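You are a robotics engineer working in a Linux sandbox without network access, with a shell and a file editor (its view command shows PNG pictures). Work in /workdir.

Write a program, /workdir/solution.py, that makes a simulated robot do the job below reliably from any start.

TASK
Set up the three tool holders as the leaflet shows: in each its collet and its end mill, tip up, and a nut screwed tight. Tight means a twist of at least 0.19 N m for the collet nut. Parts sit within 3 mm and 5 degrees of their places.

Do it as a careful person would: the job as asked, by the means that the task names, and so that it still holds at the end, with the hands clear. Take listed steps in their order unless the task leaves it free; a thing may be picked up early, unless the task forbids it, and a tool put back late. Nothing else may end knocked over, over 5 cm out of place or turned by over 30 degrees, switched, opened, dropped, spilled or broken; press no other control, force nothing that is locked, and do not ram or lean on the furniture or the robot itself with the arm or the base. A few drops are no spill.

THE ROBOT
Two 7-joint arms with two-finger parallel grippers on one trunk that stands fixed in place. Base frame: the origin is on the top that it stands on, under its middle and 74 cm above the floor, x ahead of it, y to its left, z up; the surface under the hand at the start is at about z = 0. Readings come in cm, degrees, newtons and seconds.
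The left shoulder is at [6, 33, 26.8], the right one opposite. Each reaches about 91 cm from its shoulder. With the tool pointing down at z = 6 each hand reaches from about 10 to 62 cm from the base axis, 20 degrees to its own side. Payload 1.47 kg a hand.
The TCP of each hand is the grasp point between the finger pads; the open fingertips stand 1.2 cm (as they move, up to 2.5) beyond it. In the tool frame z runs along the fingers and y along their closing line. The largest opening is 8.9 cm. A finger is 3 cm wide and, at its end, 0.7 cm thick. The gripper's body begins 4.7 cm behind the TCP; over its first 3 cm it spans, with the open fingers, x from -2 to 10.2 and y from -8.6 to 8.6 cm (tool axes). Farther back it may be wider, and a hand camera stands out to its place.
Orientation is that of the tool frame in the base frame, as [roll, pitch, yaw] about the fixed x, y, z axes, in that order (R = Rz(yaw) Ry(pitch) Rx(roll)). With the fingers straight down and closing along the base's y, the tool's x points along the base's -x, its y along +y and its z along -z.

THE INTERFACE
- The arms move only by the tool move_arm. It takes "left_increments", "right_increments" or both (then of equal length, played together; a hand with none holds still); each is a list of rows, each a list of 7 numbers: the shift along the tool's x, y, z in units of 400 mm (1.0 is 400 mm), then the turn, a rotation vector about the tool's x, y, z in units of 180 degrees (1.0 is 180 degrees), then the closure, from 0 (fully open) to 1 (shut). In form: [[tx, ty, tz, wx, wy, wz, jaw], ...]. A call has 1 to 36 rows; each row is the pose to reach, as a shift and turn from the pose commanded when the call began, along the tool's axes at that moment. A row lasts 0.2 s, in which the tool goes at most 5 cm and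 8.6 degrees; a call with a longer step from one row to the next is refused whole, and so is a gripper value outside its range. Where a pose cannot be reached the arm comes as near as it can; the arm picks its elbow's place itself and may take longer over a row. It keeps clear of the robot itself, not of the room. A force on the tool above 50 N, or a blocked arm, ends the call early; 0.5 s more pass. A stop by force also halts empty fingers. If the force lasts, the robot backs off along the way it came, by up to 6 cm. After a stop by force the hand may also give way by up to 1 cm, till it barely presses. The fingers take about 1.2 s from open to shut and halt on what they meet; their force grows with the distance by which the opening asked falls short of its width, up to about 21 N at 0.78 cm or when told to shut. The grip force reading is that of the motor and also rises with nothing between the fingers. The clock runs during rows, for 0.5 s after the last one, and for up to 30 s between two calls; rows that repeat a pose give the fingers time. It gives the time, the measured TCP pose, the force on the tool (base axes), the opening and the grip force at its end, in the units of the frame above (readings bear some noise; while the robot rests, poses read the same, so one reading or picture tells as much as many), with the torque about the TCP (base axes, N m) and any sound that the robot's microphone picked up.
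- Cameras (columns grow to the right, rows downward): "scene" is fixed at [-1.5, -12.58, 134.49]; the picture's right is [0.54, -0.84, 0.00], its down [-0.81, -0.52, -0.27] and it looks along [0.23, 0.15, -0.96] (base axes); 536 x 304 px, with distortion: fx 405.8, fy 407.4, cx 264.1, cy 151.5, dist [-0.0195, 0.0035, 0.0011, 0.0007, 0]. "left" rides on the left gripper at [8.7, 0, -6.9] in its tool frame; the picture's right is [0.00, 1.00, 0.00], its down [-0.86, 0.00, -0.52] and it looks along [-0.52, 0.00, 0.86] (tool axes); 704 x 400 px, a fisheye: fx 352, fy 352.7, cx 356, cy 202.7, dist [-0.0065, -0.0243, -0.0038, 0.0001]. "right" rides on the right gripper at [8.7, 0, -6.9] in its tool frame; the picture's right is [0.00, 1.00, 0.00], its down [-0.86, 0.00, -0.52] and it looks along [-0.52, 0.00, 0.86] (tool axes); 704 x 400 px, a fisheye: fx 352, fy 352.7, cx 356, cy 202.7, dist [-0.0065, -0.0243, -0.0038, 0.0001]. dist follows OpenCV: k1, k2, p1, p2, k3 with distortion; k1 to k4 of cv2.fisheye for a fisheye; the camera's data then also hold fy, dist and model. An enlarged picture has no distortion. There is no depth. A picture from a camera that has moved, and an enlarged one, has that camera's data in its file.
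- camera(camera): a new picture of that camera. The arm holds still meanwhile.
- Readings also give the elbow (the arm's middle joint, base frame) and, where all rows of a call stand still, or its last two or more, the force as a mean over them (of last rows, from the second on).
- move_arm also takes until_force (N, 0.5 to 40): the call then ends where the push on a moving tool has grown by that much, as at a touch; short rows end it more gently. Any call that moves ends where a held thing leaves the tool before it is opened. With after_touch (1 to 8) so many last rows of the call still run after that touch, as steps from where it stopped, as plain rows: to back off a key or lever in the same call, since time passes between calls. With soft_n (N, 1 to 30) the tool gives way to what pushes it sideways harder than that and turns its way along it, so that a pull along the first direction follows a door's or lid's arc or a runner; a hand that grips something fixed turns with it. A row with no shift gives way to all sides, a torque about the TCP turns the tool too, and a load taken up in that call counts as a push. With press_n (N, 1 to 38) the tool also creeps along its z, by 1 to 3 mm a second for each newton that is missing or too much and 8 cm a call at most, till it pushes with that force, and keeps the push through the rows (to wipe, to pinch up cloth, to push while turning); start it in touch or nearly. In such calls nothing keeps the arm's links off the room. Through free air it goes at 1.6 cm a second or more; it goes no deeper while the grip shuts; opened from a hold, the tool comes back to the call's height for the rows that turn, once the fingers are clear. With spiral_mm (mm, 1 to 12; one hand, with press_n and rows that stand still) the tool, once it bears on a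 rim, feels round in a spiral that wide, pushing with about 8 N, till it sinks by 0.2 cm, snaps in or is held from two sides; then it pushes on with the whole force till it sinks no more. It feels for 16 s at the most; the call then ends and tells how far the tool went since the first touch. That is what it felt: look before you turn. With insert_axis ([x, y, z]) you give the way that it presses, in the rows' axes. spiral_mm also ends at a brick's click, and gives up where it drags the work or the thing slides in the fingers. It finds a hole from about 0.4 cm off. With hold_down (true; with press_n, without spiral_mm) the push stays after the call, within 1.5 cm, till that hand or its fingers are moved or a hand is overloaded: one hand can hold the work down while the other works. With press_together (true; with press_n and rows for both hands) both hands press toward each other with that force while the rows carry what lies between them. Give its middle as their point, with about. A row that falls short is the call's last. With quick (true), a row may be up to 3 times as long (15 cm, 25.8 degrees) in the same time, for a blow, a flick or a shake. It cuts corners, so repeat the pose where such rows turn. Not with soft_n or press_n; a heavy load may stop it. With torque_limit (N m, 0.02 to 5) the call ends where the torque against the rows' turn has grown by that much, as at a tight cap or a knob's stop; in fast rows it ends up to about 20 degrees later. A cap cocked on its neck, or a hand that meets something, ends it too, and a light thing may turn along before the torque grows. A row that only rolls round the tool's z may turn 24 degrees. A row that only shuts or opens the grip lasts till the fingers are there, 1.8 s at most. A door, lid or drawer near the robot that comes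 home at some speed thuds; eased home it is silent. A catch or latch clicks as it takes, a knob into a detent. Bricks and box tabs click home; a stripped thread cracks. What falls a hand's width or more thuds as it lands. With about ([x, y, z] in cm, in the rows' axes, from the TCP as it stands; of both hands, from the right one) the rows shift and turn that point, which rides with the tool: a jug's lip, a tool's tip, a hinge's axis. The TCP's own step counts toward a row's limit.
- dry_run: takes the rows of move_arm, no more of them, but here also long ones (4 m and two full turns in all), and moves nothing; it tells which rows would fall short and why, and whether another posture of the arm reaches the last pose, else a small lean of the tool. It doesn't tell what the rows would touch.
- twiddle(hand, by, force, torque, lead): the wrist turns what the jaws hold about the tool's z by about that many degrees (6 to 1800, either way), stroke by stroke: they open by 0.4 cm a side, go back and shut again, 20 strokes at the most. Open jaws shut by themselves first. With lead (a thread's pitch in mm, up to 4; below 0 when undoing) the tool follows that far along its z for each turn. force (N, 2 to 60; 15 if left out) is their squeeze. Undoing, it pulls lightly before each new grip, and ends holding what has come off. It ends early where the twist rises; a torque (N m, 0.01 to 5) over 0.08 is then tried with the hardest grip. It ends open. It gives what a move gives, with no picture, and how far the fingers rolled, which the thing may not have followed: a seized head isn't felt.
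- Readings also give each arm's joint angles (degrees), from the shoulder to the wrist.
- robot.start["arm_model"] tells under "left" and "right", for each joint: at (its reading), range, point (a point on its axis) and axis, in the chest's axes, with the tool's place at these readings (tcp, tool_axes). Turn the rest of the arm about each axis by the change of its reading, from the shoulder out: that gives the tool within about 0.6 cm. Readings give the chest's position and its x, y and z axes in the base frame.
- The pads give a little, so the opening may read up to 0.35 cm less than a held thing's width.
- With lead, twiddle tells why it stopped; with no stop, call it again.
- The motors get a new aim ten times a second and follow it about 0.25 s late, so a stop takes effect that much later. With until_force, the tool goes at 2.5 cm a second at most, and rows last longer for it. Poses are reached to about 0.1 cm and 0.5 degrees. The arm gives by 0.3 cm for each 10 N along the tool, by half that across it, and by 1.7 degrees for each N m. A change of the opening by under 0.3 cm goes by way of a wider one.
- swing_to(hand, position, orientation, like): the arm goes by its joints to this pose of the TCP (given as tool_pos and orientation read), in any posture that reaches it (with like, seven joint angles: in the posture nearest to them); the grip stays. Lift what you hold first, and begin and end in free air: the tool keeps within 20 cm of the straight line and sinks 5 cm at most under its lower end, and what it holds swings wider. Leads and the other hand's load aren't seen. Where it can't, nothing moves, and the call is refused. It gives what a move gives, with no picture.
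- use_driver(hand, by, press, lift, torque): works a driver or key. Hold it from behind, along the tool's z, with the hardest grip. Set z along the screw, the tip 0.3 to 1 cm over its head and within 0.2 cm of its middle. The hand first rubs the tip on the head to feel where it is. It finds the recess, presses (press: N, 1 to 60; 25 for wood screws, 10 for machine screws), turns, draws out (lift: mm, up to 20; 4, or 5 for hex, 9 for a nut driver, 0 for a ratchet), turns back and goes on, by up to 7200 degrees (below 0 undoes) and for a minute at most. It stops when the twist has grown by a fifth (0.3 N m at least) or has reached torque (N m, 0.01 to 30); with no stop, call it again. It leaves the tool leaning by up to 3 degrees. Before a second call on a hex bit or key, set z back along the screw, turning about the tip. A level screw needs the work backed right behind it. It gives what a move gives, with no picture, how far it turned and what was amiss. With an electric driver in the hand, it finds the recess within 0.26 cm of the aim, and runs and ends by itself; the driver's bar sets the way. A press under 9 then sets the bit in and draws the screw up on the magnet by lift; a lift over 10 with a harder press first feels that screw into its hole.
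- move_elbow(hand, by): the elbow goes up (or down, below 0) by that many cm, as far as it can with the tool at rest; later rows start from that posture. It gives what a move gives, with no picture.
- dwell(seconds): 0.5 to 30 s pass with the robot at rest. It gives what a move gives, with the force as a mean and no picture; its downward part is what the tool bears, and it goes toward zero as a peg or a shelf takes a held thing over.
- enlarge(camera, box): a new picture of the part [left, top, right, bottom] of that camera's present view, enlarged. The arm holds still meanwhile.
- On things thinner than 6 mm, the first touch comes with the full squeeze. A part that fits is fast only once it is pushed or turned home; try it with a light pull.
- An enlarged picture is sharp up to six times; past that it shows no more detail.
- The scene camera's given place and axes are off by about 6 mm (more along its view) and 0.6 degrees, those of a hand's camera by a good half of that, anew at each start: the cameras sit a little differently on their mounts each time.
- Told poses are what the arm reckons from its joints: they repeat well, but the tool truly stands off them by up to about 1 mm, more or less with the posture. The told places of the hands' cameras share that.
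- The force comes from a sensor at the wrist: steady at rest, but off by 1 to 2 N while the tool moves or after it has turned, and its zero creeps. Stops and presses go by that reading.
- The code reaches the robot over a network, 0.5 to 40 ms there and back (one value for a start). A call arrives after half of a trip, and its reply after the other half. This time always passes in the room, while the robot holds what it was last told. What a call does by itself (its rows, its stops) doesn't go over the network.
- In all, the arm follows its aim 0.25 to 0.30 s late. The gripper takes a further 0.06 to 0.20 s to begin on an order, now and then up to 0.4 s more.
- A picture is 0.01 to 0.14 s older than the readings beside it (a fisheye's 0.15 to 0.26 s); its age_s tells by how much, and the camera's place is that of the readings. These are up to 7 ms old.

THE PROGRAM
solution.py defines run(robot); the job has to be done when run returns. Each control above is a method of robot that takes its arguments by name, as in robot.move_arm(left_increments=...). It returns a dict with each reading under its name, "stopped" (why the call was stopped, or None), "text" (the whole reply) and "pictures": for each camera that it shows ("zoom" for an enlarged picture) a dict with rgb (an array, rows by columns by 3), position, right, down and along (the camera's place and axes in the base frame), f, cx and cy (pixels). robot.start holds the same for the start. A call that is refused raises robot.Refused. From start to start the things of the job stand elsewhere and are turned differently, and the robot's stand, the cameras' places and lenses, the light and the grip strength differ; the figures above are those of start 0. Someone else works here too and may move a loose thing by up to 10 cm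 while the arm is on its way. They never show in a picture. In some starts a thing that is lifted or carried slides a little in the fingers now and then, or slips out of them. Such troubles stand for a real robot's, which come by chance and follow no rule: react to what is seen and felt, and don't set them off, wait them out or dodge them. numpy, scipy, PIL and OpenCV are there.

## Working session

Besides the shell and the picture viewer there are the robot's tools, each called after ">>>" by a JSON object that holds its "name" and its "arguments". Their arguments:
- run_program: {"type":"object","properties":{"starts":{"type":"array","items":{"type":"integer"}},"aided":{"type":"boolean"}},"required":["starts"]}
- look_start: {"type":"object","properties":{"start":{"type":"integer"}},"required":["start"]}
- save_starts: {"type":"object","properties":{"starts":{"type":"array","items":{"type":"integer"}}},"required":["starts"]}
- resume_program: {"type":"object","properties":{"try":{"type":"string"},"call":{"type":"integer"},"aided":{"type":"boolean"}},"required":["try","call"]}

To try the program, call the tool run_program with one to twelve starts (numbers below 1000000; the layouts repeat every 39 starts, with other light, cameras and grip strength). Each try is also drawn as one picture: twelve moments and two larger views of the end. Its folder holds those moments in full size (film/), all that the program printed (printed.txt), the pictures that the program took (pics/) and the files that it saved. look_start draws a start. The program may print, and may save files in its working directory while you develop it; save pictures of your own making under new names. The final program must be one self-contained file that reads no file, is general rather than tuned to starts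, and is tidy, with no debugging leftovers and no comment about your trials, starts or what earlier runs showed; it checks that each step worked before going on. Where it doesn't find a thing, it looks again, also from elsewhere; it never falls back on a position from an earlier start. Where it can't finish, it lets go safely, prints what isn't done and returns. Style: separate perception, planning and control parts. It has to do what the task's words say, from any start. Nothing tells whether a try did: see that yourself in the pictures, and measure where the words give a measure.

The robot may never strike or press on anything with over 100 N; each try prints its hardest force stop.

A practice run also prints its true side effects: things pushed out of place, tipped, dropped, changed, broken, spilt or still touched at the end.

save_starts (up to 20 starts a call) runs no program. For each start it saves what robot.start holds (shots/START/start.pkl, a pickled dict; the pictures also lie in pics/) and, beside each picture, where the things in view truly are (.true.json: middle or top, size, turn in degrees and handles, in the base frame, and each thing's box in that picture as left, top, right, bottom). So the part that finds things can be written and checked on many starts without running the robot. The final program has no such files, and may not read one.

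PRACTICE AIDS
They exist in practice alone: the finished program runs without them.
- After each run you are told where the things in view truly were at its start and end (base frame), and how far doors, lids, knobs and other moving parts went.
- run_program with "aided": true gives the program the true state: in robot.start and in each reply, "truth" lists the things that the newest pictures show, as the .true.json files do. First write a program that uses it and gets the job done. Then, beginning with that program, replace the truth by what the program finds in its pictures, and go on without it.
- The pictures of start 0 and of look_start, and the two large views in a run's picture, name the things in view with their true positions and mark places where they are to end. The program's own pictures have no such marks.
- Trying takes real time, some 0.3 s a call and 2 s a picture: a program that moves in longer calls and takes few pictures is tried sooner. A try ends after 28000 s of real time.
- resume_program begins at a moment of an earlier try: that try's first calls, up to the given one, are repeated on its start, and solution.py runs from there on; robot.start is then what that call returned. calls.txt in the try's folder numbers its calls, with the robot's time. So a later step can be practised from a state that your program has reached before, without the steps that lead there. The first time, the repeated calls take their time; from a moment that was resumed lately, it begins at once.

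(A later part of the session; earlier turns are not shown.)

```bash
cd /workdir && cat src/e_scene.py src/f_arm.py
```

```text
# ======================================================================================
# Perception: the bench as a whole
# ======================================================================================

CELL = 0.25
PLAN = np.stack(np.meshgrid(np.arange(-4, 72, CELL), np.arange(-62, 62, CELL), [0.0]), -1)[:, :, 0]
UNSURVEYED = Solid(np.array([35.0, 0, 0]), 20.0, (20.0, 60.0))


def disc(diameter):
    return cv2.getStructuringElement(cv2.MORPH_ELLIPSE, (int(diameter / CELL) | 1,) * 2)


def find_rectangle(views, z, half, surface, against, taken=None):
    """The level rectangle of this size that shows the surface, as a pose, and its score (1 at the best).

    What lies far out, where cloths and the leaflet are kept, counts for less.
    """
    labels = np.array([view.surfaces_at(PLAN + z * UP) for view in views])
    pro, contra = (labels == surface).sum(0), np.isin(labels, against).sum(0)
    shown = (pro / np.maximum(pro + contra, 1)).astype(np.float32)
    if taken is not None:
        shown[taken.outside(PLAN) < 0.5] = 0
    evidence = np.dstack([shown - (contra / np.maximum(pro + contra, 1)).astype(np.float32), shown])
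    evidence[..., 0] *= np.interp(PLAN[..., 0], [48, 70], [1.0, 0.5])
    side, middle = int(math.hypot(*PLAN.shape[:2])), np.array(PLAN.shape[1::-1]) / 2
    size = tuple(int(2 * h / CELL) | 1 for h in half)

    def best_at(yaw):
        warp = cv2.getRotationMatrix2D(tuple(middle), yaw, 1.0)
        warp[:, 2] += side / 2 - middle
        turned = cv2.warpAffine(evidence, warp, (side, side))
        inside = cv2.boxFilter(turned, -1, size, normalize=False)
        around = cv2.boxFilter(turned[..., 1], -1, (size[0] + 12, size[1] + 12), normalize=False) - inside[..., 1]
        _, score, _, at = cv2.minMaxLoc(cv2.GaussianBlur(inside[..., 0] - around, (0, 0), 2))
        place = PLAN[0, 0, :2] + CELL * (cv2.invertAffineTransform(warp) @ [*at, 1])
        return score / (size[0] * size[1]), yaw, Pose.level([*place, z], yaw)

    _, rough, _ = max((best_at(yaw) for yaw in range(0, 180, 6)), key=lambda found: found[0])
    score, _, pose = max((best_at(rough + by) for by in np.arange(-4, 4.1, 1)), key=lambda found: found[0])
    return pose, score


def right_way_round(views, pose, marks):
    """The pose or its half turn: the one that has more white at the marks."""
    def whiteness(points):
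        return np.mean([0.0] + [value for view in views
                                for value in view.colours(view.project(points)).min(1)[view.shows(points)]])
    return max((pose, Pose.level(pose.p, pose.yaw + 180)), key=lambda way: whiteness(way.apply(marks)))


def find_block(views):
    """The setting block's top, or None."""
    pose, score = find_rectangle(views, BLOCK_TOP, BLOCK_HALF, TEAL, [WOOD, BLUE])
    marks = np.concatenate([site + circle(2.0, 1.0, 12) for site in HOLDER_SITES])
    return right_way_round(views, pose, marks) if score > 0.3 else None


def block_from_holders(holders, rough):
    """The block's pose that puts its sites on the holders."""
    places = np.array([holder.p for holder in holders])
    sites = HOLDER_SITES[[np.linalg.norm(rough.apply(HOLDER_SITES) - place, axis=1).argmin() for place in places]]
    a, b = (np.dot(points - points.mean(0), [1, 1j, 0]) for points in (sites, places))
    turned = Pose.level(np.zeros(3), math.degrees(np.angle(np.vdot(a, b))))
    return turned.shifted(np.r_[(places.mean(0) - turned.apply(sites.mean(0)))[:2], BLOCK_TOP])


def find_boards(views):
    """The collet board and the end mill board, which is the one with sockets; None for one that is not seen."""
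    def sockets_on(board):
        view = min(views, key=lambda view: np.linalg.norm(view.camera.p - board.p))
        return np.mean([best_shift([view], SOCKETS[size], Pose(board.apply(site)), level_shifts(1.2, 0.15), 0.1)[1]
                        for size, site in SOCKET_SITES.items()])

    boards, taken = [], None
    for _ in range(2):
        pose, score = find_rectangle(views, BOARD_TOP, BOARD_HALF, BLUE, [WOOD], taken)
        if score > 0.45:
            boards.append(right_way_round(views, pose, BOARD_LABEL.mean(0) + level_shifts(4, 0.4) * [0.15, 1, 0]))
            taken = Solid(pose.p, BOARD_TOP, BOARD_HALF, yaw=pose.yaw)
    boards.sort(key=sockets_on)
    return ([None] * (len(boards) == 1 and sockets_on(boards[0]) > 0.28) + boards + [None, None])[:2]


class Bench:
    """What is known of the things on the bench, and of what is in each holder."""

    def __init__(self, bases):
        self.bases = bases
        self.block = self.collet_board = self.mill_board = None
        self.holders, self.fitted = {}, {size: [] for size in SIZES}
        self.parts, self.out_of_socket, self.backdrop = [], set(), Backdrop()
        self.bare = np.zeros(PLAN.shape[:2], bool)

    def loose(self, kind):
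        return [part for part in self.parts if part.kind is kind]

    def note(self, part):
        """Adds a part, in place of whatever was believed to be there, or to be this part."""
        self.parts = [old for old in self.parts if np.linalg.norm(old.middle - part.middle) > 1.8
                      and (old.kind is not part.kind or old.kind is NUT)] + [part]

    def forget(self, part):
        self.parts = [old for old in self.parts if old is not part]

    def footprints(self):
        """The block and the boards."""
        things = (self.block, BLOCK_HALF), (self.collet_board, BOARD_HALF), (self.mill_board, BOARD_HALF)
        return [Solid(pose.p, pose.p[2], half, yaw=pose.yaw) for pose, half in things if pose]

    def floor(self, point):
        return max([0.0] + [solid.top for solid in self.footprints() if solid.outside(point) < 0])

    def stack(self, size):
        """A holder and what it holds, as (shape, pose)."""
        holder = self.holders[size]
        return [(HOLDER, holder)] + [(kind.shape, holder.shifted(kind.seat * UP)) for kind in self.fitted[size]]

    def in_front(self, *but):
        """What may hide something else, as (body, pose); except the parts and holders (by size) that are named."""
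        bodies = [(BLOCK, self.block)] + [(part.shape, part.pose) for part in self.parts if part not in but]
        return bodies + [body for size in self.holders if size not in but for body in self.stack(size)]

    def stack_top(self, size):
        return max(pose.p[2] + shape.height for shape, pose in self.stack(size))

    def solids(self, *but):
        """Everything on the bench, except the parts and the tops of the holders (by size) that are named."""
        if not self.holders:
            return [UNSURVEYED]
        solids = [replace(solid, top=solid.top - 0.22) for solid in self.footprints()]   # fingers may graze these tops
        solids += [Solid(base, 1.4, radius=6.4) for base in self.bases]
        if self.block:
            screws = self.block.apply([0, -BLOCK_HALF[1], 0])
            solids.append(Solid(screws, BLOCK_TOP - 1.5, (10.5, CLAMP_SCREWS_OUT), yaw=self.block.yaw))
        if self.collet_board:
            solids += [Solid(self.collet_board.apply(at), top, radius=radius) for at, radius, top in PEGS]
        if self.mill_board:
            solids += [Solid(self.mill_board.apply(at), 3.45, radius=MILL_SIZES[size][0] + 0.5)
                       for size, at in SOCKET_SITES.items()]
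        for size, holder in self.holders.items():
            solids.append(Solid(holder.p, BLOCK_TOP + 1.8, radius=HOLDER.radius))
            if size not in but:
                solids.append(Solid(holder.p, BLOCK_TOP + HOLDER.height, radius=2.1))
                solids += [Solid(holder.p, pose.p[2] + shape.height, radius=max(shape.radius, 1.5))
                           for shape, pose in self.stack(size)[1:]]
        for part in self.parts:
            if part not in but:
                shape, axis = part.kind.shape, part.pose.axis
                solids.append(Solid(part.middle, part.pose.p[2] + shape.span(axis)[1],
                                    (math.hypot(axis[0], axis[1]) * shape.height * 0.35, 0.0), shape.radius, bearing(axis)))
        return solids

    def note_bare(self, view):
        wood = (view.surfaces_at(PLAN) == WOOD).astype(np.uint8)
        self.bare |= cv2.morphologyEx(wood, cv2.MORPH_OPEN, disc(1.3)) > 0

    def find_backdrop(self):
        """Takes whatever is large, far out and not bare bench for the backdrop."""
        taken = ~self.bare & (PLAN[..., 0] > 30)
        for solid in self.footprints():
            taken &= solid.outside(PLAN) > 1.5
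        taken = cv2.morphologyEx(taken.astype(np.uint8), cv2.MORPH_OPEN, disc(7)) > 0
        taken[:, -1] = True
        front, y = PLAN[0, taken.argmax(1), 0], PLAN[:, 0, 1]
        front = (front + 2.5 * np.maximum(np.abs(y[:, None] - y) - 2.0, 0)).min(1)
        self.backdrop = Backdrop(y, front)

    def strange(self, wide):
        """The pixels (1 or 0) that show neither a plain surface nor anything known."""
        bodies = [(part.shape, part.pose) for part in self.parts]
        bodies += [body for size in self.holders for body in self.stack(size)]
        corners = [holder.apply(circle(3.8, 0, 24)) for holder in self.holders.values()]
        corners += [board.apply(BOARD_LABEL) for board in (self.collet_board, self.mill_board) if board]
        if self.mill_board:
            corners += [self.mill_board.apply(site + np.r_[circle(SOCKETS[size].radius, 0, 12),
                                                           circle(SOCKETS[size].radius, SOCKET_HEIGHT, 12)])
                        for size, site in SOCKET_SITES.items()]
        hulls = [outline(wide, shape, pose) for shape, pose in bodies]
        hulls += [cv2.convexHull(wide.project(points).astype(np.float32))[:, 0] for points in corners]
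        known = np.zeros(wide.rgb.shape[:2], np.uint8)
        rim = self.block.apply(np.array([[1, 1, 0], [-1, 1, 0], [-1, -1, 0], [1, -1, 0]]) * [*BLOCK_HALF, 0])
        for a, b in zip(rim, np.roll(rim, -1, 0)):
            if np.cross(b - a, UP) @ (wide.camera.p - a) > 0:
                edge = np.linspace(a, b, 8)
                cv2.fillPoly(known, [np.round(wide.project(np.r_[edge, edge[::-1] * [1, 1, 0]])).astype(np.int32)], 1)
        for hull in hulls:
            cv2.fillConvexPoly(known, np.round(hull).astype(np.int32), 1)
        return ((wide.surfaces == OTHER) & (cv2.dilate(known, np.ones((7, 7), np.uint8)) == 0)).astype(np.float32)

    def spots(self, wide, strange):
        """Places where something small and strange lies, as (how sure, point, floor), the surest first."""
        level = PLAN + 2 * UP
        unseen, strange = wide.surfaces_at(level) == UNSEEN, wide.colours(wide.project(level), strange) > 0.5
        large = cv2.morphologyEx((unseen | strange).astype(np.uint8), cv2.MORPH_OPEN, disc(7.5))
        strange &= ~unseen & (cv2.dilate(large, disc(0.6)) == 0)
        strange = cv2.morphologyEx(strange.astype(np.uint8), cv2.MORPH_OPEN, disc(0.6))
        sure = cv2.GaussianBlur(strange.astype(np.float32), (0, 0), 1.1 / CELL)
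        spots = []
        for row, column in np.argwhere((sure > 0.15) & (sure == cv2.dilate(sure, disc(4.5)))):
            point = level[row, column]
            raised = point + (wide.camera.p - point) * (BLOCK_TOP - 1) / (wide.camera.p[2] - 2)
            point = raised if self.floor(raised) == BLOCK_TOP else point
            if point[0] > 4 and self.backdrop.distance(point) > 1.3:
                spots.append((float(sure[row, column]), point, self.floor(point)))
        return sorted(spots, key=lambda spot: -spot[0])


# ======================================================================================
# Planning: the arms and what they must keep clear of
# ======================================================================================

def hand_points(width):
    """Points on the outside of the gripper and its camera, in the tool frame."""
    tip, half, points = fingertip(width), width / 2, []
    for side in (-1, 1):
        points += [(x, side * (half + y), tip - z)
                   for x in (-1.6, -0.5, 0.5, 1.6) for y in (0, 0.7) for z in (0, 1.3, 2.6, 4)]
        points += [(x, side * (half + 1.35), tip - z) for x in (-0.9, 0.9) for z in (0.7, 2, 3.3)]
        points += [(x, side * (half + y), tip - z) for x in (-1.3, 0, 1.3) for y, z in ((2.1, 4.2), (3.4, 5.4))]
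        points += [(0, side * min(8.6, half + 5), z) for z in (-4.5, -6.5)]
        points += [(x * k, side * y, z) for x, z in ((2.3, -4.7), (3.0, -8), (3.5, -11), (3.8, -15))
                   for k, y in ((-1, 1.7), (-0.9, 5), (0, 5.3), (0.9, 5), (1, 1.7))]
        points += [(x, side * 1.4, z) for x, z in ((9.0, -6.0), (10, -7.3), (10.9, -8.6), (7.1, -7.2), (8.9, -9.9),
                                                   (5.3, -9.6))]
        points += [(x, side * 2.0, z) for x, z in ((-5.8, -7.4), (-3.8, -7.4), (-5.8, -12))]
    return np.array(points)


def segment_distance(points, a, b):
    """Distance from points (n, m, 3) to the segments a-b, each (3) or (n, 3)."""
    a, along = np.atleast_2d(a)[:, None], np.atleast_2d(b - a)[:, None]
    share = np.clip(((points - a) * along).sum(-1) / (along ** 2).sum(-1), 0, 1)
    return np.linalg.norm(points - a - share[..., None] * along, axis=-1)


MAST = [(np.array([5.5, 0, 9.5]), np.array([-8.0, 0, 9.5]), 3.2),
        (np.array([-1.0, 0, 0]), np.array([-1.0, 0, 4.0]), 5.0),
        (np.array([-1.5, 0, 11.0]), np.array([-16.5, 0, 74.0]), 3.0)]
SHELF_FRONT, SHELF_UNDERSIDE = 27.0, 66.0


class Room:
    """Everything that one arm must keep clear of, other than the bench top."""

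    def __init__(self, solids, backdrop, capsules):
        self.solids, self.backdrop, self.capsules = list(solids), backdrop, list(capsules) + MAST

    def distance(self, points):
        """Distance from points (n, m, 3) to the nearest obstacle; far ones are left out."""
        nearest = np.maximum(SHELF_FRONT - points[..., 0], SHELF_UNDERSIDE - points[..., 2])
        nearest = np.minimum(nearest, self.backdrop.distance(points))
        low, high = points.min((0, 1)), points.max((0, 1))
        for solid in self.solids:
            reach = math.hypot(*solid.half) + solid.radius + 8.0
            if low[2] < solid.top + 8 and ((low - reach < solid.centre) & (solid.centre < high + reach))[:2].all():
                nearest = np.minimum(nearest, solid.distance(points))
        for a, b, radius in self.capsules:
            if ((low - radius - 8 < np.maximum(a, b)) & (np.minimum(a, b) < high + radius + 8)).all():
                nearest = np.minimum(nearest, segment_distance(points, a, b) - radius)
        return nearest

    def clearance(self, p, R, points):
        """Least clearance of tool-frame points at each pose. The bench top is well known, so it counts less."""
        placed = points @ R.transpose(0, 2, 1) + p[:, None]
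        return np.minimum(self.distance(placed), 4 * placed[..., 2]).min(1)


class Arm:
    """Kinematics and bulk of one arm; joint angles come in radians, as rows of arrays (n, 7)."""

    EASY = np.radians([0, -10, 0, 130, 0, 70, 0])

    def __init__(self, start, side):
        model = start["arm_model"][side]
        chest = Pose(np.array(start["chest position"], float), np.array(start["chest axes"], float).T)
        self.zero, self.limits = np.radians(model["at"]), np.radians(model["range"])
        self.points, self.axes = chest.apply(model["point"]), unit(np.array(model["axis"]) @ chest.R.T)
        self.tool = chest * Pose(np.array(model["tcp"]), rotation(np.array(model["tool_axes"]).T))
        self.shoulder = self.points[0]

    def forward(self, q):
        """Tool positions and rotations, and each joint's point and axis."""
        q = np.atleast_2d(q)
        R, t, points, axes = np.broadcast_to(np.eye(3), (len(q), 3, 3)), np.zeros((len(q), 3)), [], []
        for i in range(7):
            points.append(R @ self.points[i] + t)
            axes.append(R @ self.axes[i])
            cross, angle = np.cross(np.eye(3), self.axes[i]), (q[:, i] - self.zero[i])[:, None, None]
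            R = R @ (np.eye(3) + np.sin(angle) * cross + (1 - np.cos(angle)) * (cross @ cross))
            t = points[-1] - R @ self.points[i]
        return R @ self.tool.p + t, R @ self.tool.R, np.stack(points, 1), np.stack(axes, 1)

    def pose(self, q):
        p, R, _, _ = self.forward(q)
        return Pose(p[0], R[0])

    def solve(self, p, R, q, steps, keep_in_range=False):
        """Least-motion steps from q toward tool poses, as the robot takes them. Returns q and what is missing."""
        q = np.array(np.atleast_2d(q))
        for _ in range(steps):
            now, turned, points, axes = self.forward(q)
            miss = np.c_[(p - now) / 30, Rotation.from_matrix(R @ turned.transpose(0, 2, 1)).as_rotvec()]
            slopes = np.concatenate([np.cross(axes, now[:, None] - points) / 30, axes], 2)
            normal = slopes.transpose(0, 2, 1) @ slopes + 1e-4 * np.eye(6)
            change = (slopes @ np.linalg.solve(normal, miss[..., None]))[..., 0]
            q += change * np.minimum(1, 0.4 / (np.abs(change).max(1, keepdims=True) + 1e-9))
            if keep_in_range:
                q[:, 6] = (q[:, 6] + math.pi) % (2 * math.pi) - math.pi
                q = np.clip(q, *self.limits.T)
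        return q, 30 * np.linalg.norm(miss, axis=1)

    def postures(self, p, R):
        """Postures that reach the tool poses, with the elbow swung various ways; and the pose that each is for."""
        wrist = p - 25 * R[..., 2] - self.shoulder
        facing = np.sign(self.axes[0, 2]) * np.arctan2(wrist[:, 1], wrist[:, 0])
        swivels = np.radians([0, 35, -35, 70, -70])
        which = np.repeat(np.arange(len(p)), len(swivels))
        q = np.tile(self.EASY, (len(which), 1))
        q[:, 2] = -np.tile(swivels, len(p))
        q[:, 0], q[:, 1] = facing[which] - q[:, 2], q[:, 1] - np.abs(q[:, 2]) / 4
        _, turned, _, axes = self.forward(q)
        left = (R[which] @ turned.transpose(0, 2, 1))
        q[:, 6] = (Rotation.from_matrix(left).as_rotvec() * axes[:, 6]).sum(1)
        q, miss = self.solve(p[which], R[which], q, 18, keep_in_range=True)
        return q[miss < 0.03], which[miss < 0.03]

    def slack(self, q):
        """Degrees left to the nearest joint limit."""
        return np.degrees(np.minimum(q - self.limits[:, 0], self.limits[:, 1] - q).min(-1))

    def strain(self, q):
        """How awkward each posture is."""
        return ((q - self.EASY) ** 2 * [0.1, 0.2, 0.4, 0.1, 0.4, 0.2, 0.03]).sum(-1) + 4 / (np.abs(self.slack(q)) + 1)

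    def capsules(self, q):
        """Foot, column, shoulder, upper arm, forearm, wrist, knuckle and hand, as (one end, other end, radius).

        The first two include the distance that the robot keeps from them.
        """
        p, R, points, axes = self.forward(q)
        foot, knuckle = points[:, 0] * [1, 1, 0], p - 24.7 * R[..., 2]
        return [(foot, foot + 9 * UP, 8.1), (foot, points[:, 0], 7.2),
                (points[:, 1] - 6 * axes[:, 1], points[:, 1] + 6 * axes[:, 1], 5.0),
                (points[:, 1], points[:, 3], 6.5), (points[:, 3], points[:, 4], 6.0),
                (points[:, 5] - 4 * axes[:, 5], points[:, 5] + 4 * axes[:, 5], 4.8),
                (knuckle, p - 15 * R[..., 2], 4.3), (p - 15 * R[..., 2], p - 4 * R[..., 2], 10.5)]

    def bulk(self, q):
        """The capsules of one posture that the other arm must keep out of."""
        return [(a[0], b[0], radius + 3.0 * (k > 1)) for k, (a, b, radius) in enumerate(self.capsules(q))]

    def clearance(self, q, room, tool_points):
        """Least clearance of the links from the room, and of the hand and wrist from the arm's own root."""
        p, R, _, _ = self.forward(q)
        capsules, least = self.capsules(q), np.full(len(p), np.inf)
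        hand = tool_points @ R.transpose(0, 2, 1) + p[:, None]
        bodies = [(a[:, None] + (b - a)[:, None] * np.linspace(0, 1, count)[:, None], radius)
                  for (a, b, radius), count in zip(capsules[3:7], (5, 7, 3, 4))]
        for points, radius in bodies:
            least = np.minimum(least, np.minimum(room.distance(points), points[..., 2]).min(1) - radius)
        for points, radius in bodies[2:] + [(hand, 0.0)]:
            for a, b, thickness in capsules[:4]:
                least = np.minimum(least, segment_distance(points, a, b).min(1) - thickness - radius)
        return least


class Pathfinder:
    """Finds postures and ways for one arm in a room, with the hand and its load given as tool-frame points."""

    def __init__(self, arm, room, bulk):
        self.arm, self.room, self.bulk = arm, room, bulk

    def clearance(self, q):
        p, R, _, _ = self.arm.forward(q)
        return np.minimum(self.room.clearance(p, R, self.bulk), self.arm.clearance(q, self.room, self.bulk))

    def posture(self, poses):
        """The easiest clear posture for any of the poses, which come in order of preference; or None."""
        q, which = self.arm.postures(*stacked(poses))
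        if not len(q):
            return None
        clearance = self.clearance(q)
        cost = self.arm.strain(q) + 0.05 * which + 1 / np.clip(clearance, 0.1, 4)
        cost[(clearance < 0.8) | (self.arm.slack(q) < 3)] = np.inf
        return q[cost.argmin()] if np.isfinite(cost.min()) else None

    def is_clear(self, a, b, margins):
        """Whether the joints can go straight from a to b. Near its ends the way may be as tight as they are."""
        share = np.linspace(0, 1, int(np.degrees(np.abs(b - a).max()) / 3) + 4)
        q = a + share[:, None] * (b - a)
        p = self.arm.forward(q)[0]
        needed = np.minimum(2.0, np.minimum(margins[0] + 0.1 * np.linalg.norm(p - p[0], axis=1),
                                            margins[1] + 0.1 * np.linalg.norm(p - p[-1], axis=1)) - 0.4)
        sag = min(p[0, 2], p[-1, 2]) - p[:, 2].min()
        stray = segment_distance(p[None], p[0], p[-1] + 1e-6).max()
        return sag < 3.5 and stray < 15 and bool((self.clearance(q) > needed).all())

    def route(self, start, goal):
        """Postures to swing through, one after the other, from start to goal; or None."""
        margins = self.clearance(np.array([start, goal]))
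        if self.is_clear(start, goal, margins):
            return [goal]
        chance = np.random.default_rng(0)
        share = chance.uniform(-0.1, 1.1, (500, 1)) + chance.normal(0, 0.25, (500, 7))
        stops = start + share * (goal - start) + chance.normal(0, 0.25, (500, 7)) * chance.uniform(0, 1.5, (500, 1))
        stops = stops[self.arm.slack(stops) > 5]
        stops = stops[self.clearance(stops) > 2.0]
        stops = stops[np.argsort(np.linalg.norm(stops - start, axis=1) + np.linalg.norm(stops - goal, axis=1))][:60]
        first, last = [], []
        for stop in stops:
            out, home = self.is_clear(start, stop, (margins[0], 9)), self.is_clear(stop, goal, (9, margins[1]))
            if out and home:
                return [stop, goal]
            first += [stop] * out
            last += [stop] * home
        for a, b in itertools.product(first[:8], last[:8]):
            if self.is_clear(a, b, (9, 9)):
                return [a, b, goal]
        return None
```

```bash
cd /workdir && cat src/g_plan.py src/h_hand.py
```

```text
# ======================================================================================
# Planning: how to hold a part, and how to come at a place with it
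# ======================================================================================

TILTS = (0, 10, -10, 20, -20, 30, -30, 45, -45, 60, -60, 75, -75, 90, -90)
FREE_LENGTHS = {"collet": (2.2, 1.7), "end mill": (4.7, 3.4), "nut": (0.75, 0.4)}
LOOSE_FREE_LENGTHS = {"collet": (1.0, 0.45), "end mill": (3.4, 2.2), "nut": (0.4, 0.15, -0.7)}
LOOK_HEIGHT = 6.0


@dataclass(frozen=True)
class Grip:
    """A way to hold a part: its pose in the tool frame, and the opening for coming and going."""
    held: Pose
    opening: float
    cost: float


@dataclass(frozen=True)
class Visit:
    """The tool's pose at a place of work, and the posture from which it comes straight down to it."""
    work: Pose
    q: np.ndarray
    cost: float


@dataclass(frozen=True)
class Move:
    """How an arm gets a part from where it is into its holder or, if a place is given, to that place on the way."""
    arm: Arm
    part: Part
    grip: Grip
    pick: Visit
    put: Visit
    place: Pose
    cost: float


def is_endwise(held):
    """Whether the fingers press on a part's ends rather than on its sides."""
    return abs(held.axis[1]) > 0.7


def held_width(kind, held):
    return kind.shape.height if is_endwise(held) else 2 * kind.shape.radius


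def free_length(kind, held):
    """How far a held part's foot stands out beyond the fingers."""
    tip = fingertip(held_width(kind, held))
    return held.inverse().apply([[x, 0, z] for x in (-1.6, 1.6) for z in (tip, tip - 4)])[:, 2].min()


def centred(kind, held):
    """The pose that a part takes once the fingers have shut on it: midway between the pads and flat against them."""
    half, axis = kind.shape.height / 2, unit(held.axis * ([0, 1, 0] if is_endwise(held) else [1, 0, 1]))
    return carried(held, held, Pose.along(held.at(half) * [1, 0, 1] - half * axis, axis))


def release_height(kind, held):
    """How far above the block a part's foot is let go: where it comes to rest, unless the fingers cannot follow."""
    return NUT_ON_THREAD if kind is NUT else max(kind.seat, kind.mouth - free_length(kind, held) + 0.25)


def finger_offsets(kind, tilt, lying):
    """How far aside of a part's axis the middle of the fingertips may go. Under a lying part there is the floor."""
    if lying:
        depths = np.unique(np.minimum([0.7, 1.1, 1.5, 2.0], kind.shape.radius - 0.12))
        return np.sign(tilt) * (depths - 1.6 * math.cos(math.radians(tilt))) if abs(tilt) > 25 else ()
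    return np.sign(tilt) * np.array([-0.8, -0.4, 0.0, 0.3, 0.7, 1.1]) if abs(tilt) > 25 else (0.0, 0.6, -0.6)


def side_grips(kind, free_lengths, before, after, most_tilt=90, from_foot=False):
    """The sound ways to hold a part by its sides, when it leans by these angles before and after.

    The hand comes from the part's top or its foot, and may be tilted against it about the closing line.
    """
    width, height, found = 2 * kind.shape.radius, kind.shape.height, []
    tip, barrel = fingertip(width), np.arange(*kind.barrel, 0.05)[:, None] * UP
    flip = Pose(height * UP, turn([math.pi, 0, 0])) if from_foot else Pose(np.zeros(3))
    leans = np.abs(180 * from_foot - np.array([before, after]))
    for tilt, (rank, free) in itertools.product(TILTS, enumerate(free_lengths)):
        R, off_upright = pointing_down(0, tilt), np.abs(leans - abs(tilt))
        if abs(tilt) > most_tilt or off_upright.max() > 96:
            continue
        level = free + 1.6 * abs(math.sin(math.radians(tilt)))
        for aside in finger_offsets(kind, tilt, np.abs(leans - 90).min() < 20):
            held = Pose(np.array([aside, 0, level]) - tip * R[:, 2], R).inverse() * flip
            x, _, z = held.apply(barrel).T
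            inside = np.minimum(1.5 - np.abs(x), np.minimum(tip - z, z - tip + 3.5))
            touch = 0.05 * (inside > 0.05).sum()
            if touch >= 0.75 and inside.max() > 0.25:
                cost = (off_upright / 50 + (off_upright / 70) ** 2).sum() + 0.7 * rank + max(0.0, 1.3 - touch) \
                    + max(0.0, 0.8 - inside.max()) + 0.5 * abs(aside) * (abs(tilt) < 25)
                found += [Grip(held, width + 1.6, cost), Grip(held, width + 0.8, cost + 0.8)]
    return found


def end_grips(kind):
    """The ways to hold a lying part by its ends."""
    width, found = kind.shape.height, []
    openings = [opening for opening in (width + 1.6, width + 1.0, width + 0.55) if opening < FULL_OPENING]
    for depth, aside in itertools.product(np.unique(np.minimum([0.2, 0.7], kind.shape.radius - 0.12)), (0, 0.7, -0.7, 1.3, -1.3)):
        held = Pose.along([aside, -width / 2, fingertip(width) - depth], [0, 1, 0]) if openings else None
        for way in (held, Pose.along(held.at(width), -held.axis)) if held else ():
            found += [Grip(way, opening, 3.0 - depth + abs(aside) - (opening - width) / 2) for opening in openings]
    return found


def load_points(kind, held):
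    """Points on the outside of the hand and of the part that it holds."""
    shape = kind.shape
    part = np.concatenate([circle(shape.radius, z, 8) for z in np.linspace(0, shape.height, 4)])
    return np.concatenate([hand_points(held_width(kind, held)), held.apply(part)])


def plan_visit(arm, room, kind, grip, place, rise, shunned, in_front=()):
    """The best way to bring the hand down on a part that is, or is to be, at the place; or None.

    The tool rises from there by the two lengths in rise, the needed and the wanted one. It keeps away from the
    shunned tool poses.
    """
    frame = Pose.along(place.p, place.axis)
    tools = [frame * Pose.level(np.zeros(3), spin) * grip.held.inverse() for spin in range(0, 360, 15)]
    p, R = stacked(tools)
    bulk = np.concatenate([hand_points(grip.opening), hand_points(held_width(kind, grip.held))])
    room_left = room.clearance(p, R, bulk)
    usable = np.flatnonzero((room_left > 0.3) & (np.abs(R[:, 2, 1]) < 0.35) & (R[:, 2, 2] < 0.1))
    if not len(usable):
        return None
    cost = 0.5 / np.clip(room_left, 0.1, 2.5) + 2 * np.abs(R[:, 2, 1]) + (1 + R[:, 2, 2]) + 0.2 * len(shunned)
    for k in usable:
        eye, rim = (tools[k] * CAMERA_MOUNT).p + LOOK_HEIGHT * UP, place.apply(circle(kind.shape.radius, 1.5, 8))
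        cost[k] += 2 * sum(body.hides(at.inverse().apply(rim), at.inverse().apply(eye)).mean() for body, at in in_front)
        changes = [tools[k].change_to(other) for other in shunned]
        cost[k] += 2 * sum(np.linalg.norm(change[:3]) < 3 and np.linalg.norm(change[3:]) < 0.5 for change in changes)
    q, which = arm.postures(p[usable], R[usable])
    which = usable[which]
    cost, worst, best = cost[which], np.zeros(len(q)), None
    for height in np.linspace(0, rise[1], math.ceil(rise[1] / 2.5) + 1):
        if not len(q):
            break
        q, miss = arm.solve(p[which] + height * UP, R[which], q, 3)
        clearance = arm.clearance(q, room, bulk)
        sound = (miss < 0.05) & (arm.slack(q) > 2.5) & (clearance > 0.4)
        if height:
            sound &= room.clearance(p[which] + height * UP, R[which], bulk) > 0.3
        worst = np.maximum(worst, arm.strain(q) + 1 / np.clip(clearance, 0.1, 4))
        q, which, cost, worst = q[sound], which[sound], cost[sound], worst[sound]
        if len(q) and height >= rise[0]:
            total = cost + worst + 0.08 * (rise[1] - height)
            if best is None or total.min() < best.cost:
                best = Visit(tools[which[total.argmin()]], q[total.argmin()], float(total.min()))
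    return best


def free_places(bench, room, shoulder, near):
    """Places on bare bench with room all round for a hand; the nearest and most open first."""
    bare = cv2.erode(bench.bare.astype(np.uint8), disc(6)) > 0
    points = PLAN[::6, ::6][bare[::6, ::6]]
    reach = np.linalg.norm((points - shoulder)[:, :2], axis=1)
    points = points[(reach > 22) & (reach < 52) & (points[:, 0] > 10)]
    if len(points):
        space = np.minimum(room.distance(points[None])[0] - 1, room.distance(points[None] + 8 * UP)[0] - 4)
        order = np.argsort(np.linalg.norm(points - near, axis=1) / 15 + 9 / np.clip(space, 0.1, 7))
        points = points[order][space[order] > 2.5]
    places = []
    for point in points:
        if len(places) < 4 and all(np.linalg.norm(point - other) > 9 for other in places):
            places.append(point)
    return places


class MovePlanner:
    """Plans how one arm brings one part toward the holder of a size, keeping away from the shunned tool poses."""

    def __init__(self, bench, arm, capsules, part, size, shunned):
        self.bench, self.arm, self.part, self.kind, self.size = bench, arm, part, part.kind, size
        self.shunned = shunned
        self.at_part = Room(bench.solids(part), bench.backdrop, capsules)
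        self.at_holder = Room(bench.solids(part, size), bench.backdrop, capsules)
        self.top = max(bench.stack_top(size) for size in SIZES) + 2.0

    def pick(self, grip):
        rise = LOOK_HEIGHT + 1, max(self.top - self.part.pose.p[2], LOOK_HEIGHT + 2)
        return plan_visit(self.arm, self.at_part, self.kind, grip, self.part.pose, rise, self.shunned,
                          [(BLOCK, self.bench.block)])

    def put(self, grip, place=None):
        if place:
            return plan_visit(self.arm, self.at_part, self.kind, grip, place, (LOOK_HEIGHT, self.top), self.shunned)
        place = self.bench.holders[self.size].shifted(release_height(self.kind, grip.held) * UP)
        rise = self.bench.stack_top(self.size) + 1.5 - place.p[2], self.top + 1.0 - place.p[2]
        return plan_visit(self.arm, self.at_holder, self.kind, grip, place, rise, self.shunned)

    def transfer(self, options, places, bound):
        """The best move with one of the grips to the first of the places that it suits, if it costs less than bound."""
        best = None
        for grip in sorted(options, key=lambda grip: grip.cost) if places else ():
            if grip.cost + 1.8 > bound:
                break
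            pick = self.pick(grip)
            for place in places if pick and grip.cost + pick.cost + 0.8 < bound else ():
                put = self.put(grip, place)
                if put and grip.cost + pick.cost + put.cost < bound:
                    best = Move(self.arm, self.part, grip, pick, put, place, grip.cost + pick.cost + put.cost)
                    bound = best.cost
                    break
        return best

    @cached_property
    def spots(self):
        return free_places(self.bench, self.at_part, self.arm.shoulder, self.part.middle)

    def upright_places(self):
        return [Pose(spot) for spot in self.spots if self.kind.sort != "end mill"]

    @cached_property
    def lying_places(self):
        """Places to lay the part down from where it can go on to the holder or be stood up; the handiest first."""
        shape, rated = self.kind.shape, []
        options = side_grips(self.kind, FREE_LENGTHS[self.kind.sort], 90, 0)
        for grip in sorted(options, key=lambda grip: grip.cost)[:2]:
            onward = next(filter(None, (self.put(grip, place) for place in [None] + self.upright_places())), None)
            for (rank, spot), angle in itertools.product(enumerate(self.spots), range(0, 360, 45)) if onward else ():
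                place = Pose.along(spot + shape.radius * UP - heading(angle) * shape.height / 2, heading(angle))
                visit = self.put(grip, place)
                if visit and grip.cost + visit.cost + onward.cost < 8.5:
                    rated.append((visit.cost + onward.cost + 0.2 * rank, place))
        return [place for _, place in sorted(rated, key=lambda entry: entry[0])[:6]]

    def straight(self, bound):
        sort = self.kind.sort
        options = side_grips(self.kind, FREE_LENGTHS[sort], self.part.pose.tilt, 0, 90 if sort == "end mill" else 45)
        return self.transfer(options, [None], bound)

    def stand_up(self, bound):
        options = side_grips(self.kind, LOOSE_FREE_LENGTHS[self.kind.sort], self.part.pose.tilt, 0)
        return self.transfer(options, self.upright_places(), bound)

    def lay_down(self, bound):
        sort, tilt = self.kind.sort, self.part.pose.tilt
        options = [grip for from_foot in (False, True)
                   for grip in side_grips(self.kind, LOOSE_FREE_LENGTHS[sort], tilt, 90, from_foot=from_foot)]
        options += end_grips(self.kind) if abs(tilt - 90) < 20 else []
        return self.transfer(options, self.lying_places, bound)

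    def way_out(self, grip):
        """The best visit and place for putting down the part that is held with this grip; or None."""
        places = [self.part.pose] + self.upright_places() + self.lying_places
        visits = [(self.put(grip, place), place) for place in places]
        return min(((visit, place) for visit, place in visits if visit), default=None,
                   key=lambda way: way[0].cost + way[1].tilt / 60)


def best_move(planners):
    """Straight into the holder; or, where that is awkward, first upright or else lying on a free place."""
    def cheapest(way, bound):
        best = None
        for planner in planners:
            best = way(planner, best.cost - 0.3 if best else bound) or best
            if best and best.cost < 3.5:
                break
        return best

    move = cheapest(MovePlanner.straight, 10.0)
    if move is None or move.cost > 6.0:
        move = cheapest(MovePlanner.stand_up, move.cost - 1.5 if move else 9.0) or move
    return move or cheapest(MovePlanner.lay_down, 11.0)


def gaze(x, y, yaw):
    """The tool pose whose camera looks down from high above this point."""
    R = pointing_down(yaw, -10)
    return Pose(np.array([x, y, 38.0]) - R @ CAMERA_MOUNT.p, R)


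def stations(arm):
    """Three ranks of poses to look at the bench from: the usual ones, then those for a closer search."""
    side = np.sign(arm.shoulder[1])
    return ([gaze(30, side * y, side * 90) for y in (-6, 8, 22, 36)],
            [gaze(x, side * y, side * 90) for x, ys in ((18, (16, 4, -8)), (43, (-6, 8, 22, 36))) for y in ys],
            [gaze(x, side * y, -side * 90) for x, ys in ((24, (46, 30, 14)), (40, (14, 30, 46))) for y in ys])


# ======================================================================================
# Control: one hand
# ======================================================================================

class Trouble(Exception):
    """A step did not work out; the text says what was seen or felt."""


class Slip(Trouble):
    """The hand has lost what it held."""


class Stuck(Exception):
    """The job cannot be finished."""


GENTLE = 6.0         # newtons at which a guarded move ends
TIGHT_TORQUE = 0.3   # newton metres, safely above the 0.19 that count as tight


class Hand:
    """Moves one arm, works its fingers and takes pictures with its camera."""

    def __init__(self, robot, side):
        self.robot, self.side = robot, side
        self.arm = Arm(robot.start, side)
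        self.lens = Lens(robot.start["pictures"][side])
        self.mount_error = np.zeros(6)
        self.closure = 1 - robot.start[side + "_gripper_width"] / FULL_OPENING
        self.at_rest = True
        self.kind = self.held = None   # what it holds, and its pose in the tool frame
        self.shunned = []              # tool poses at which the present step went wrong
        self._read(robot.start)

    def _read(self, reply):
        def reading(name):
            return np.array(reply[f"{self.side}_{name}"], float)
        self.pose = Pose(reading("tool_pos"), Rotation.from_euler("xyz", reading("orientation"), True).as_matrix())
        self.q = np.radians(reading("joint angles"))
        self.width, self.force = float(reading("gripper_width")), reading("force")
        self.stopped = reply.get("stopped")
        if not self.stopped and "out of reach" in reply.get("text", ""):
            self.stopped = "the pose is out of reach"

    def _play(self, rows, **guards):
        rows = [[*map(float, row), min(1.0, max(0.0, self.closure))] for row in rows]
        self._read(self.robot.move_arm(**{self.side + "_increments": rows}, **guards))

    def slide(self, target, step=3.5, rest=0, **guards):
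        """Goes straight to the pose by step cm a row. Returns why it stopped short, or None."""
        while True:
            start, change = self.pose, self.pose.change_to(target)
            needed = max(1, math.ceil(np.linalg.norm(change[:3]) / step), math.ceil(np.linalg.norm(change[3:]) / 0.13))
            count = min(needed, 36 - rest)
            shares = [k / needed for k in range(1, count + 1)] + [count / needed] * rest
            self._play([share * np.r_[change[:3] / 40, change[3:] / math.pi] for share in shares], **guards)
            self.at_rest = rest >= 3 and not self.stopped
            if self.stopped:
                return self.stopped
            self.pose = start.nudged(change * shares[-1])
            if count == needed:
                return None

    def swing(self, q):
        """Goes by the joints to this posture. Returns why it did not get there, or None."""
        goal = self.arm.pose(q)
        try:
            self._read(self.robot.swing_to(hand=self.side, position=goal.p.tolist(), like=np.degrees(q).tolist(),
                                           orientation=Rotation.from_matrix(goal.R).as_euler("xyz", True).tolist()))
        except self.robot.Refused as refusal:
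            return str(refusal)
        self.at_rest = False
        return self.stopped

    def set_opening(self, width):
        self.closure, pose = 1 - width / FULL_OPENING, self.pose
        self._play([np.zeros(6)])
        self.pose = pose

    def bulk(self):
        return load_points(self.kind, self.held) if self.kind else hand_points(self.width)

    def holds(self):
        """Whether the fingers stand as they do on the part that they took."""
        return self.kind is not None and abs(self.width - held_width(self.kind, self.held) + 0.08) < 0.3

    def check_hold(self):
        if self.kind and not self.holds():
            raise Slip("it has slipped out of the fingers")

    def let_go(self, opening):
        self.set_opening(opening)
        self.kind = None

    def screw(self, degrees, torque):
        """Turns a nut on along its thread. Returns whether it came to the torque."""
        self._read(self.robot.twiddle(hand=self.side, by=degrees, lead=THREAD_PITCH_MM, torque=torque))
        self.closure, self.at_rest = 1 - self.width / FULL_OPENING, False
        return "torque asked for" in (self.stopped or "")

    def feel_in(self):
        """Feels round in a spiral for the hole under what the hand holds, and pushes it in."""
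        self._play([np.zeros(6)] * 3, press_n=8, spiral_mm=4, insert_axis=(-self.pose.R[2]).tolist())
        self.at_rest = False

    def settle(self):
        """Pictures lag behind the readings, so the arm rests before one is taken."""
        if not self.at_rest:
            self._read(self.robot.dwell(seconds=0.6))
            self.at_rest = True

    def _view(self, picture):
        view = View(picture, self.mount_error, self.width)
        self.pose = view.tool
        return view

    def look(self):
        self.settle()
        return self._view(self.robot.camera(camera=self.side)["pictures"][self.side])

    def _from_camera(self, point):
        return (self.pose * CAMERA_MOUNT).nudged(self.mount_error).inverse().apply(point)

    def faces(self, point):
        """Whether the point is well inside the camera's picture."""
        return self.lens.covers(self.lens.pixels(self._from_camera(point)), 50)

    def zoom(self, point, radius):
        """An enlarged picture of what lies within radius of the point."""
        self.settle()
        local = self._from_camera(point)
        half = np.clip(self.lens.f[0] * math.asin(min(0.9, radius / np.linalg.norm(local))), 30, self.lens.size[1] / 2)
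        middle = np.clip(self.lens.pixels(local), half, self.lens.size - half)
        box = [int(round(v)) for v in np.r_[middle - half, middle + half]]
        return self._view(self.robot.enlarge(camera=self.side, box=box)["pictures"]["zoom"])
```

```bash
cd /workdir && cat src/i_crew.py
```

```text
# ======================================================================================
# Control: getting about, and looking for things
# ======================================================================================

class Crew:
    """Takes the two hands about the bench. One works while the other waits at its own side."""

    def __init__(self, robot):
        self.hands = [Hand(robot, side) for side in ("left", "right")]
        self.bench = Bench([hand.arm.shoulder * [1, 1, 0] for hand in self.hands])
        empty = Room([], Backdrop(), [])
        self.waiting = {hand: Pathfinder(hand.arm, empty, hand.bulk()).posture([stations(hand.arm)[0][-1]])
                        for hand in self.hands}

    def other(self, hand):
        return self.hands[1 - self.hands.index(hand)]

    def nearest_first(self, point):
        return sorted(self.hands, key=lambda hand: np.linalg.norm(point - hand.arm.shoulder))

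    def other_arm(self, hand):
        """The bulk of the other arm where it waits."""
        other = self.other(hand)
        return other.arm.bulk(self.waiting[other])

    def room(self, hand, *but):
        return Room(self.bench.solids(*but), self.bench.backdrop, self.other_arm(hand))

    def _swing(self, hand, goal):
        other = self.other(hand)
        room = Room(self.bench.solids(), self.bench.backdrop, other.arm.bulk(other.q))
        for _ in range(3):
            route = Pathfinder(hand.arm, room, hand.bulk()).route(hand.q, goal)
            why = next(filter(None, (hand.swing(q) for q in route)), None) if route else "no clear way is found"
            hand.check_hold()
            if why is None:
                return
            hand.slide(hand.pose.shifted(np.clip(32 - hand.pose.p[2], 0, 5) * UP), until_force=GENTLE)
        raise Trouble(f"the {hand.side} hand does not get there: {why}")

    def send_aside(self, hand):
        if np.abs(hand.q - self.waiting[hand]).max() > 0.2:
            self._swing(hand, self.waiting[hand])

    def travel(self, hand, q):
        self.send_aside(self.other(hand))
        self._swing(hand, q)

    def go(self, hand, poses):
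        """Takes the hand to the first of the poses that suits it. Returns whether it got there."""
        q = Pathfinder(hand.arm, self.room(hand), hand.bulk()).posture(poses)
        if q is None:
            return False
        try:
            self.travel(hand, q)
        except Trouble:
            return False
        return True


class Scout:
    """Keeps the knowledge of the bench up to date with the hands' cameras."""

    def __init__(self, crew):
        self.crew, self.bench = crew, crew.bench
        self.refuted = []   # places where a part was believed to be and was not

    def survey(self):
        """Looks over the whole bench and finds the block, the holders and the boards anew."""
        bench, wides = self.bench, []
        for rank in range(3):
            for hand in self.crew.hands[::-1]:
                wides += [hand.look() for pose in stations(hand.arm)[rank] if self.crew.go(hand, [pose])]
            block = find_block(wides) if wides else None
            if block:
                bench.block, (bench.collet_board, bench.mill_board) = block, find_boards(wides)
                bench.bare[:] = False
                for wide in wides:
                    bench.note_bare(wide)
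                bench.find_backdrop()
                if self.find_holders():
                    return
        raise Trouble("the setting block with its holders is not found")

    def find_holders(self):
        """Measures the holders and tells their sizes by their rings. Returns whether all three were found."""
        bench = self.bench
        for hand in self.crew.hands:
            side = np.sign(hand.arm.shoulder[1])
            if not self.crew.go(hand, [gaze(bench.block.p[0], bench.block.p[1] - 5 * side, 90 * side)]):
                continue
            holders, misfits = [], []
            for site in bench.block.apply(HOLDER_SITES):
                view = hand.zoom(site + 3 * UP, 6.5)
                pose, score = locate([view], HOLDER, Pose(site), 1.6, 0.1, [])
                if score > FAIR_MATCH * 0.7:
                    holders.append(Pose(pose.p + (view.camera.p - pose.p) * (BLOCK_TOP - pose.p[2]) / (view.camera.p[2] - pose.p[2])))
                    misfits.append(holder_size(view, pose, []))
            if len(holders) == 3:
                sizes = min(itertools.permutations(SIZES), key=lambda sizes: sum(m[s] for m, s in zip(misfits, sizes)))
                bench.holders = dict(zip(sizes, holders))
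                bench.block = block_from_holders(holders, bench.block)
                return True
        return False

    def calibrate(self, hand):
        """Finds how a hand's camera sits on its mount, by looking at an empty holder with the hand turned three ways."""
        side = np.sign(hand.arm.shoulder[1])
        for size in sorted(SIZES, key=lambda size: np.linalg.norm(self.bench.holders[size].p - [30, 10 * side, 0])):
            holder, views, seen = self.bench.holders[size], [], []
            for yaw in side * np.array([150, 45, -60]):
                if self.crew.go(hand, [Pose(holder.at(15.0), pointing_down(yaw + by)) for by in (0, -20, 20)]):
                    view = hand.zoom(holder.at(3), 5.5)
                    pose, score = locate([view], HOLDER, holder, 1.4, 1.0, [])
                    if score > FAIR_MATCH:
                        views.append(view)
                        seen.append(pose)
            if len(views) == 3:
                hand.mount_error, self.bench.holders[size] = calibrate(views, seen)
                return
        raise Trouble(f"the {hand.side} camera cannot be calibrated")

    def review(self, hand, kinds, needed=0.76):
        """Takes a wide picture and looks closely at whatever in it is not yet known and may be one of the kinds."""
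        bench, wide = self.bench, hand.look()
        bench.note_bare(wide)

        def is_near(point):
            return np.linalg.norm((point - wide.camera.p)[:2]) < 0.62 * (wide.camera.p - point)[2] + 3 \
                and wide.shows(point[None], [(BLOCK, bench.block)], 25)[0]

        for size in SIZES if bench.mill_board else ():
            site = bench.mill_board.apply(SOCKET_SITES[size])
            if MILLS[size] in kinds and not bench.loose(MILLS[size]) and is_near(site + 3 * UP):
                self.look_at_socket(hand, size, site)
        kinds = [kind for kind in dict.fromkeys(kinds) if kind.sort != "end mill"
                 or (not bench.loose(kind) and (kind in bench.out_of_socket or not bench.mill_board))]
        faintest, looked_at = 0.15 if any(kind.sort == "end mill" for kind in kinds) else 0.3, []
        while kinds and len(looked_at) < 7:
            strange = bench.strange(wide)
            spots = [(point, floor) for sure, point, floor in bench.spots(wide, strange)
                     if sure > faintest and is_near(point) and not is_among(point, looked_at)]
            if not spots:
                return
            point, floor = spots[0]
            looked_at.append(point)
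            part, evidence = recognise(wide, strange, hand.zoom(point, 5.5), point, floor, kinds, bench.in_front())
            if evidence > needed + 0.2 * is_among(part.middle, self.refuted):
                bench.note(part)

    def look_at_socket(self, hand, size, site):
        bench, view = self.bench, hand.zoom(site + 3 * UP, 5.5)
        part = locate_loose(view, Part(MILLS[size], Pose(site), 0.0, True), 2.0, BOARD_TOP, bench.in_front())
        if part.match > FAIR_MATCH and has_mill(view, size, part.pose, [(SOCKETS[size], part.pose)]):
            bench.note(part)
        else:
            bench.out_of_socket.add(MILLS[size])

    def search(self, kinds, enough, ranks):
        """Goes from station to station, ever less choosy, till enough() holds. Returns whether it does."""
        for rank, hand in itertools.product(ranks, self.crew.hands):
            for pose in stations(hand.arm)[rank]:
                if enough():
                    return True
                if self.crew.go(hand, [pose]):
                    self.review(hand, kinds, (0.76, 0.7, 0.55)[rank])
        return enough()

    def confirm(self, hand, part, reach):
        """Measures a part afresh from where the hand is, and notes it."""
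        bench, size = self.bench, part.kind.size
        bench.forget(part)
        view = hand.zoom(part.middle, max(part.shape.radius, part.shape.height / 2) + reach + 1.0)
        seen = locate_loose(view, part, reach, bench.floor(part.middle), bench.in_front())
        if seen.match < FAIR_MATCH or (seen.in_socket and not has_mill(view, size, seen.pose, [(SOCKETS[size], seen.pose)])):
            self.refuted.append(part.middle)
            raise Trouble("it is not seen where it was")
        if seen.kind.sort == "collet":
            seen = replace(seen, kind=which_collet([view], seen.pose, bench.in_front()))
        bench.note(seen)
        if seen.kind is not part.kind:
            raise Trouble(f"what lies there is the {seen.kind.name}")
        return seen

    def sight_fitted(self, hand, kind, size):
        """The part of this kind as it sits in or on the holder under the hand; None if it is not there."""
        view, stack = self.sight_holder(hand, size, 0.6), self.bench.stack(size)
        return locate_fitted(view, kind, stack[:1 + steps(size).index(kind)], self.bench.in_front(size))

    def examine(self, hand, kind, size):
        """Notes a part as fitted if it sits properly in the holder, or as loose if it is only perched on it."""
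        part = self.sight_fitted(hand, kind, size)
        if part and is_seated(part, self.bench.holders[size]):
            self.bench.fitted[size].append(kind)
        elif part:
            self.bench.note(part)

    def inspect(self, kind):
        """Goes to see whether a part of this kind has come to rest in a holder that is waiting for one."""
        for size, holder in list(self.bench.holders.items()):
            if steps(size)[len(self.bench.fitted[size]):][:1] == [kind]:
                poses = [Pose(holder.at(17.0), pointing_down(yaw)) for yaw in range(0, 360, 30)]
                for hand in self.crew.nearest_first(holder.p):
                    with suppress(Trouble):
                        if self.crew.go(hand, poses):
                            self.examine(hand, kind, size)
                            break

    def sight_holder(self, hand, size, reach):
        """Measures a holder afresh, past whatever the hand holds, and notes it. Returns the picture."""
        bench = self.bench
        view = hand.zoom(bench.holders[size].at(4), 5.0 + reach)
        in_front = bench.in_front(size) + bench.stack(size)[1:] + ([(hand.kind.shape, view.tool * hand.held)] if hand.kind else [])
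        pose, score = locate([view], HOLDER, bench.holders[size], reach, 0.1, in_front)
        if score < FAIR_MATCH:
            raise Trouble(f"the {size} holder is not where it was")
        bench.holders[size] = Pose(pose.p)
        return view
```

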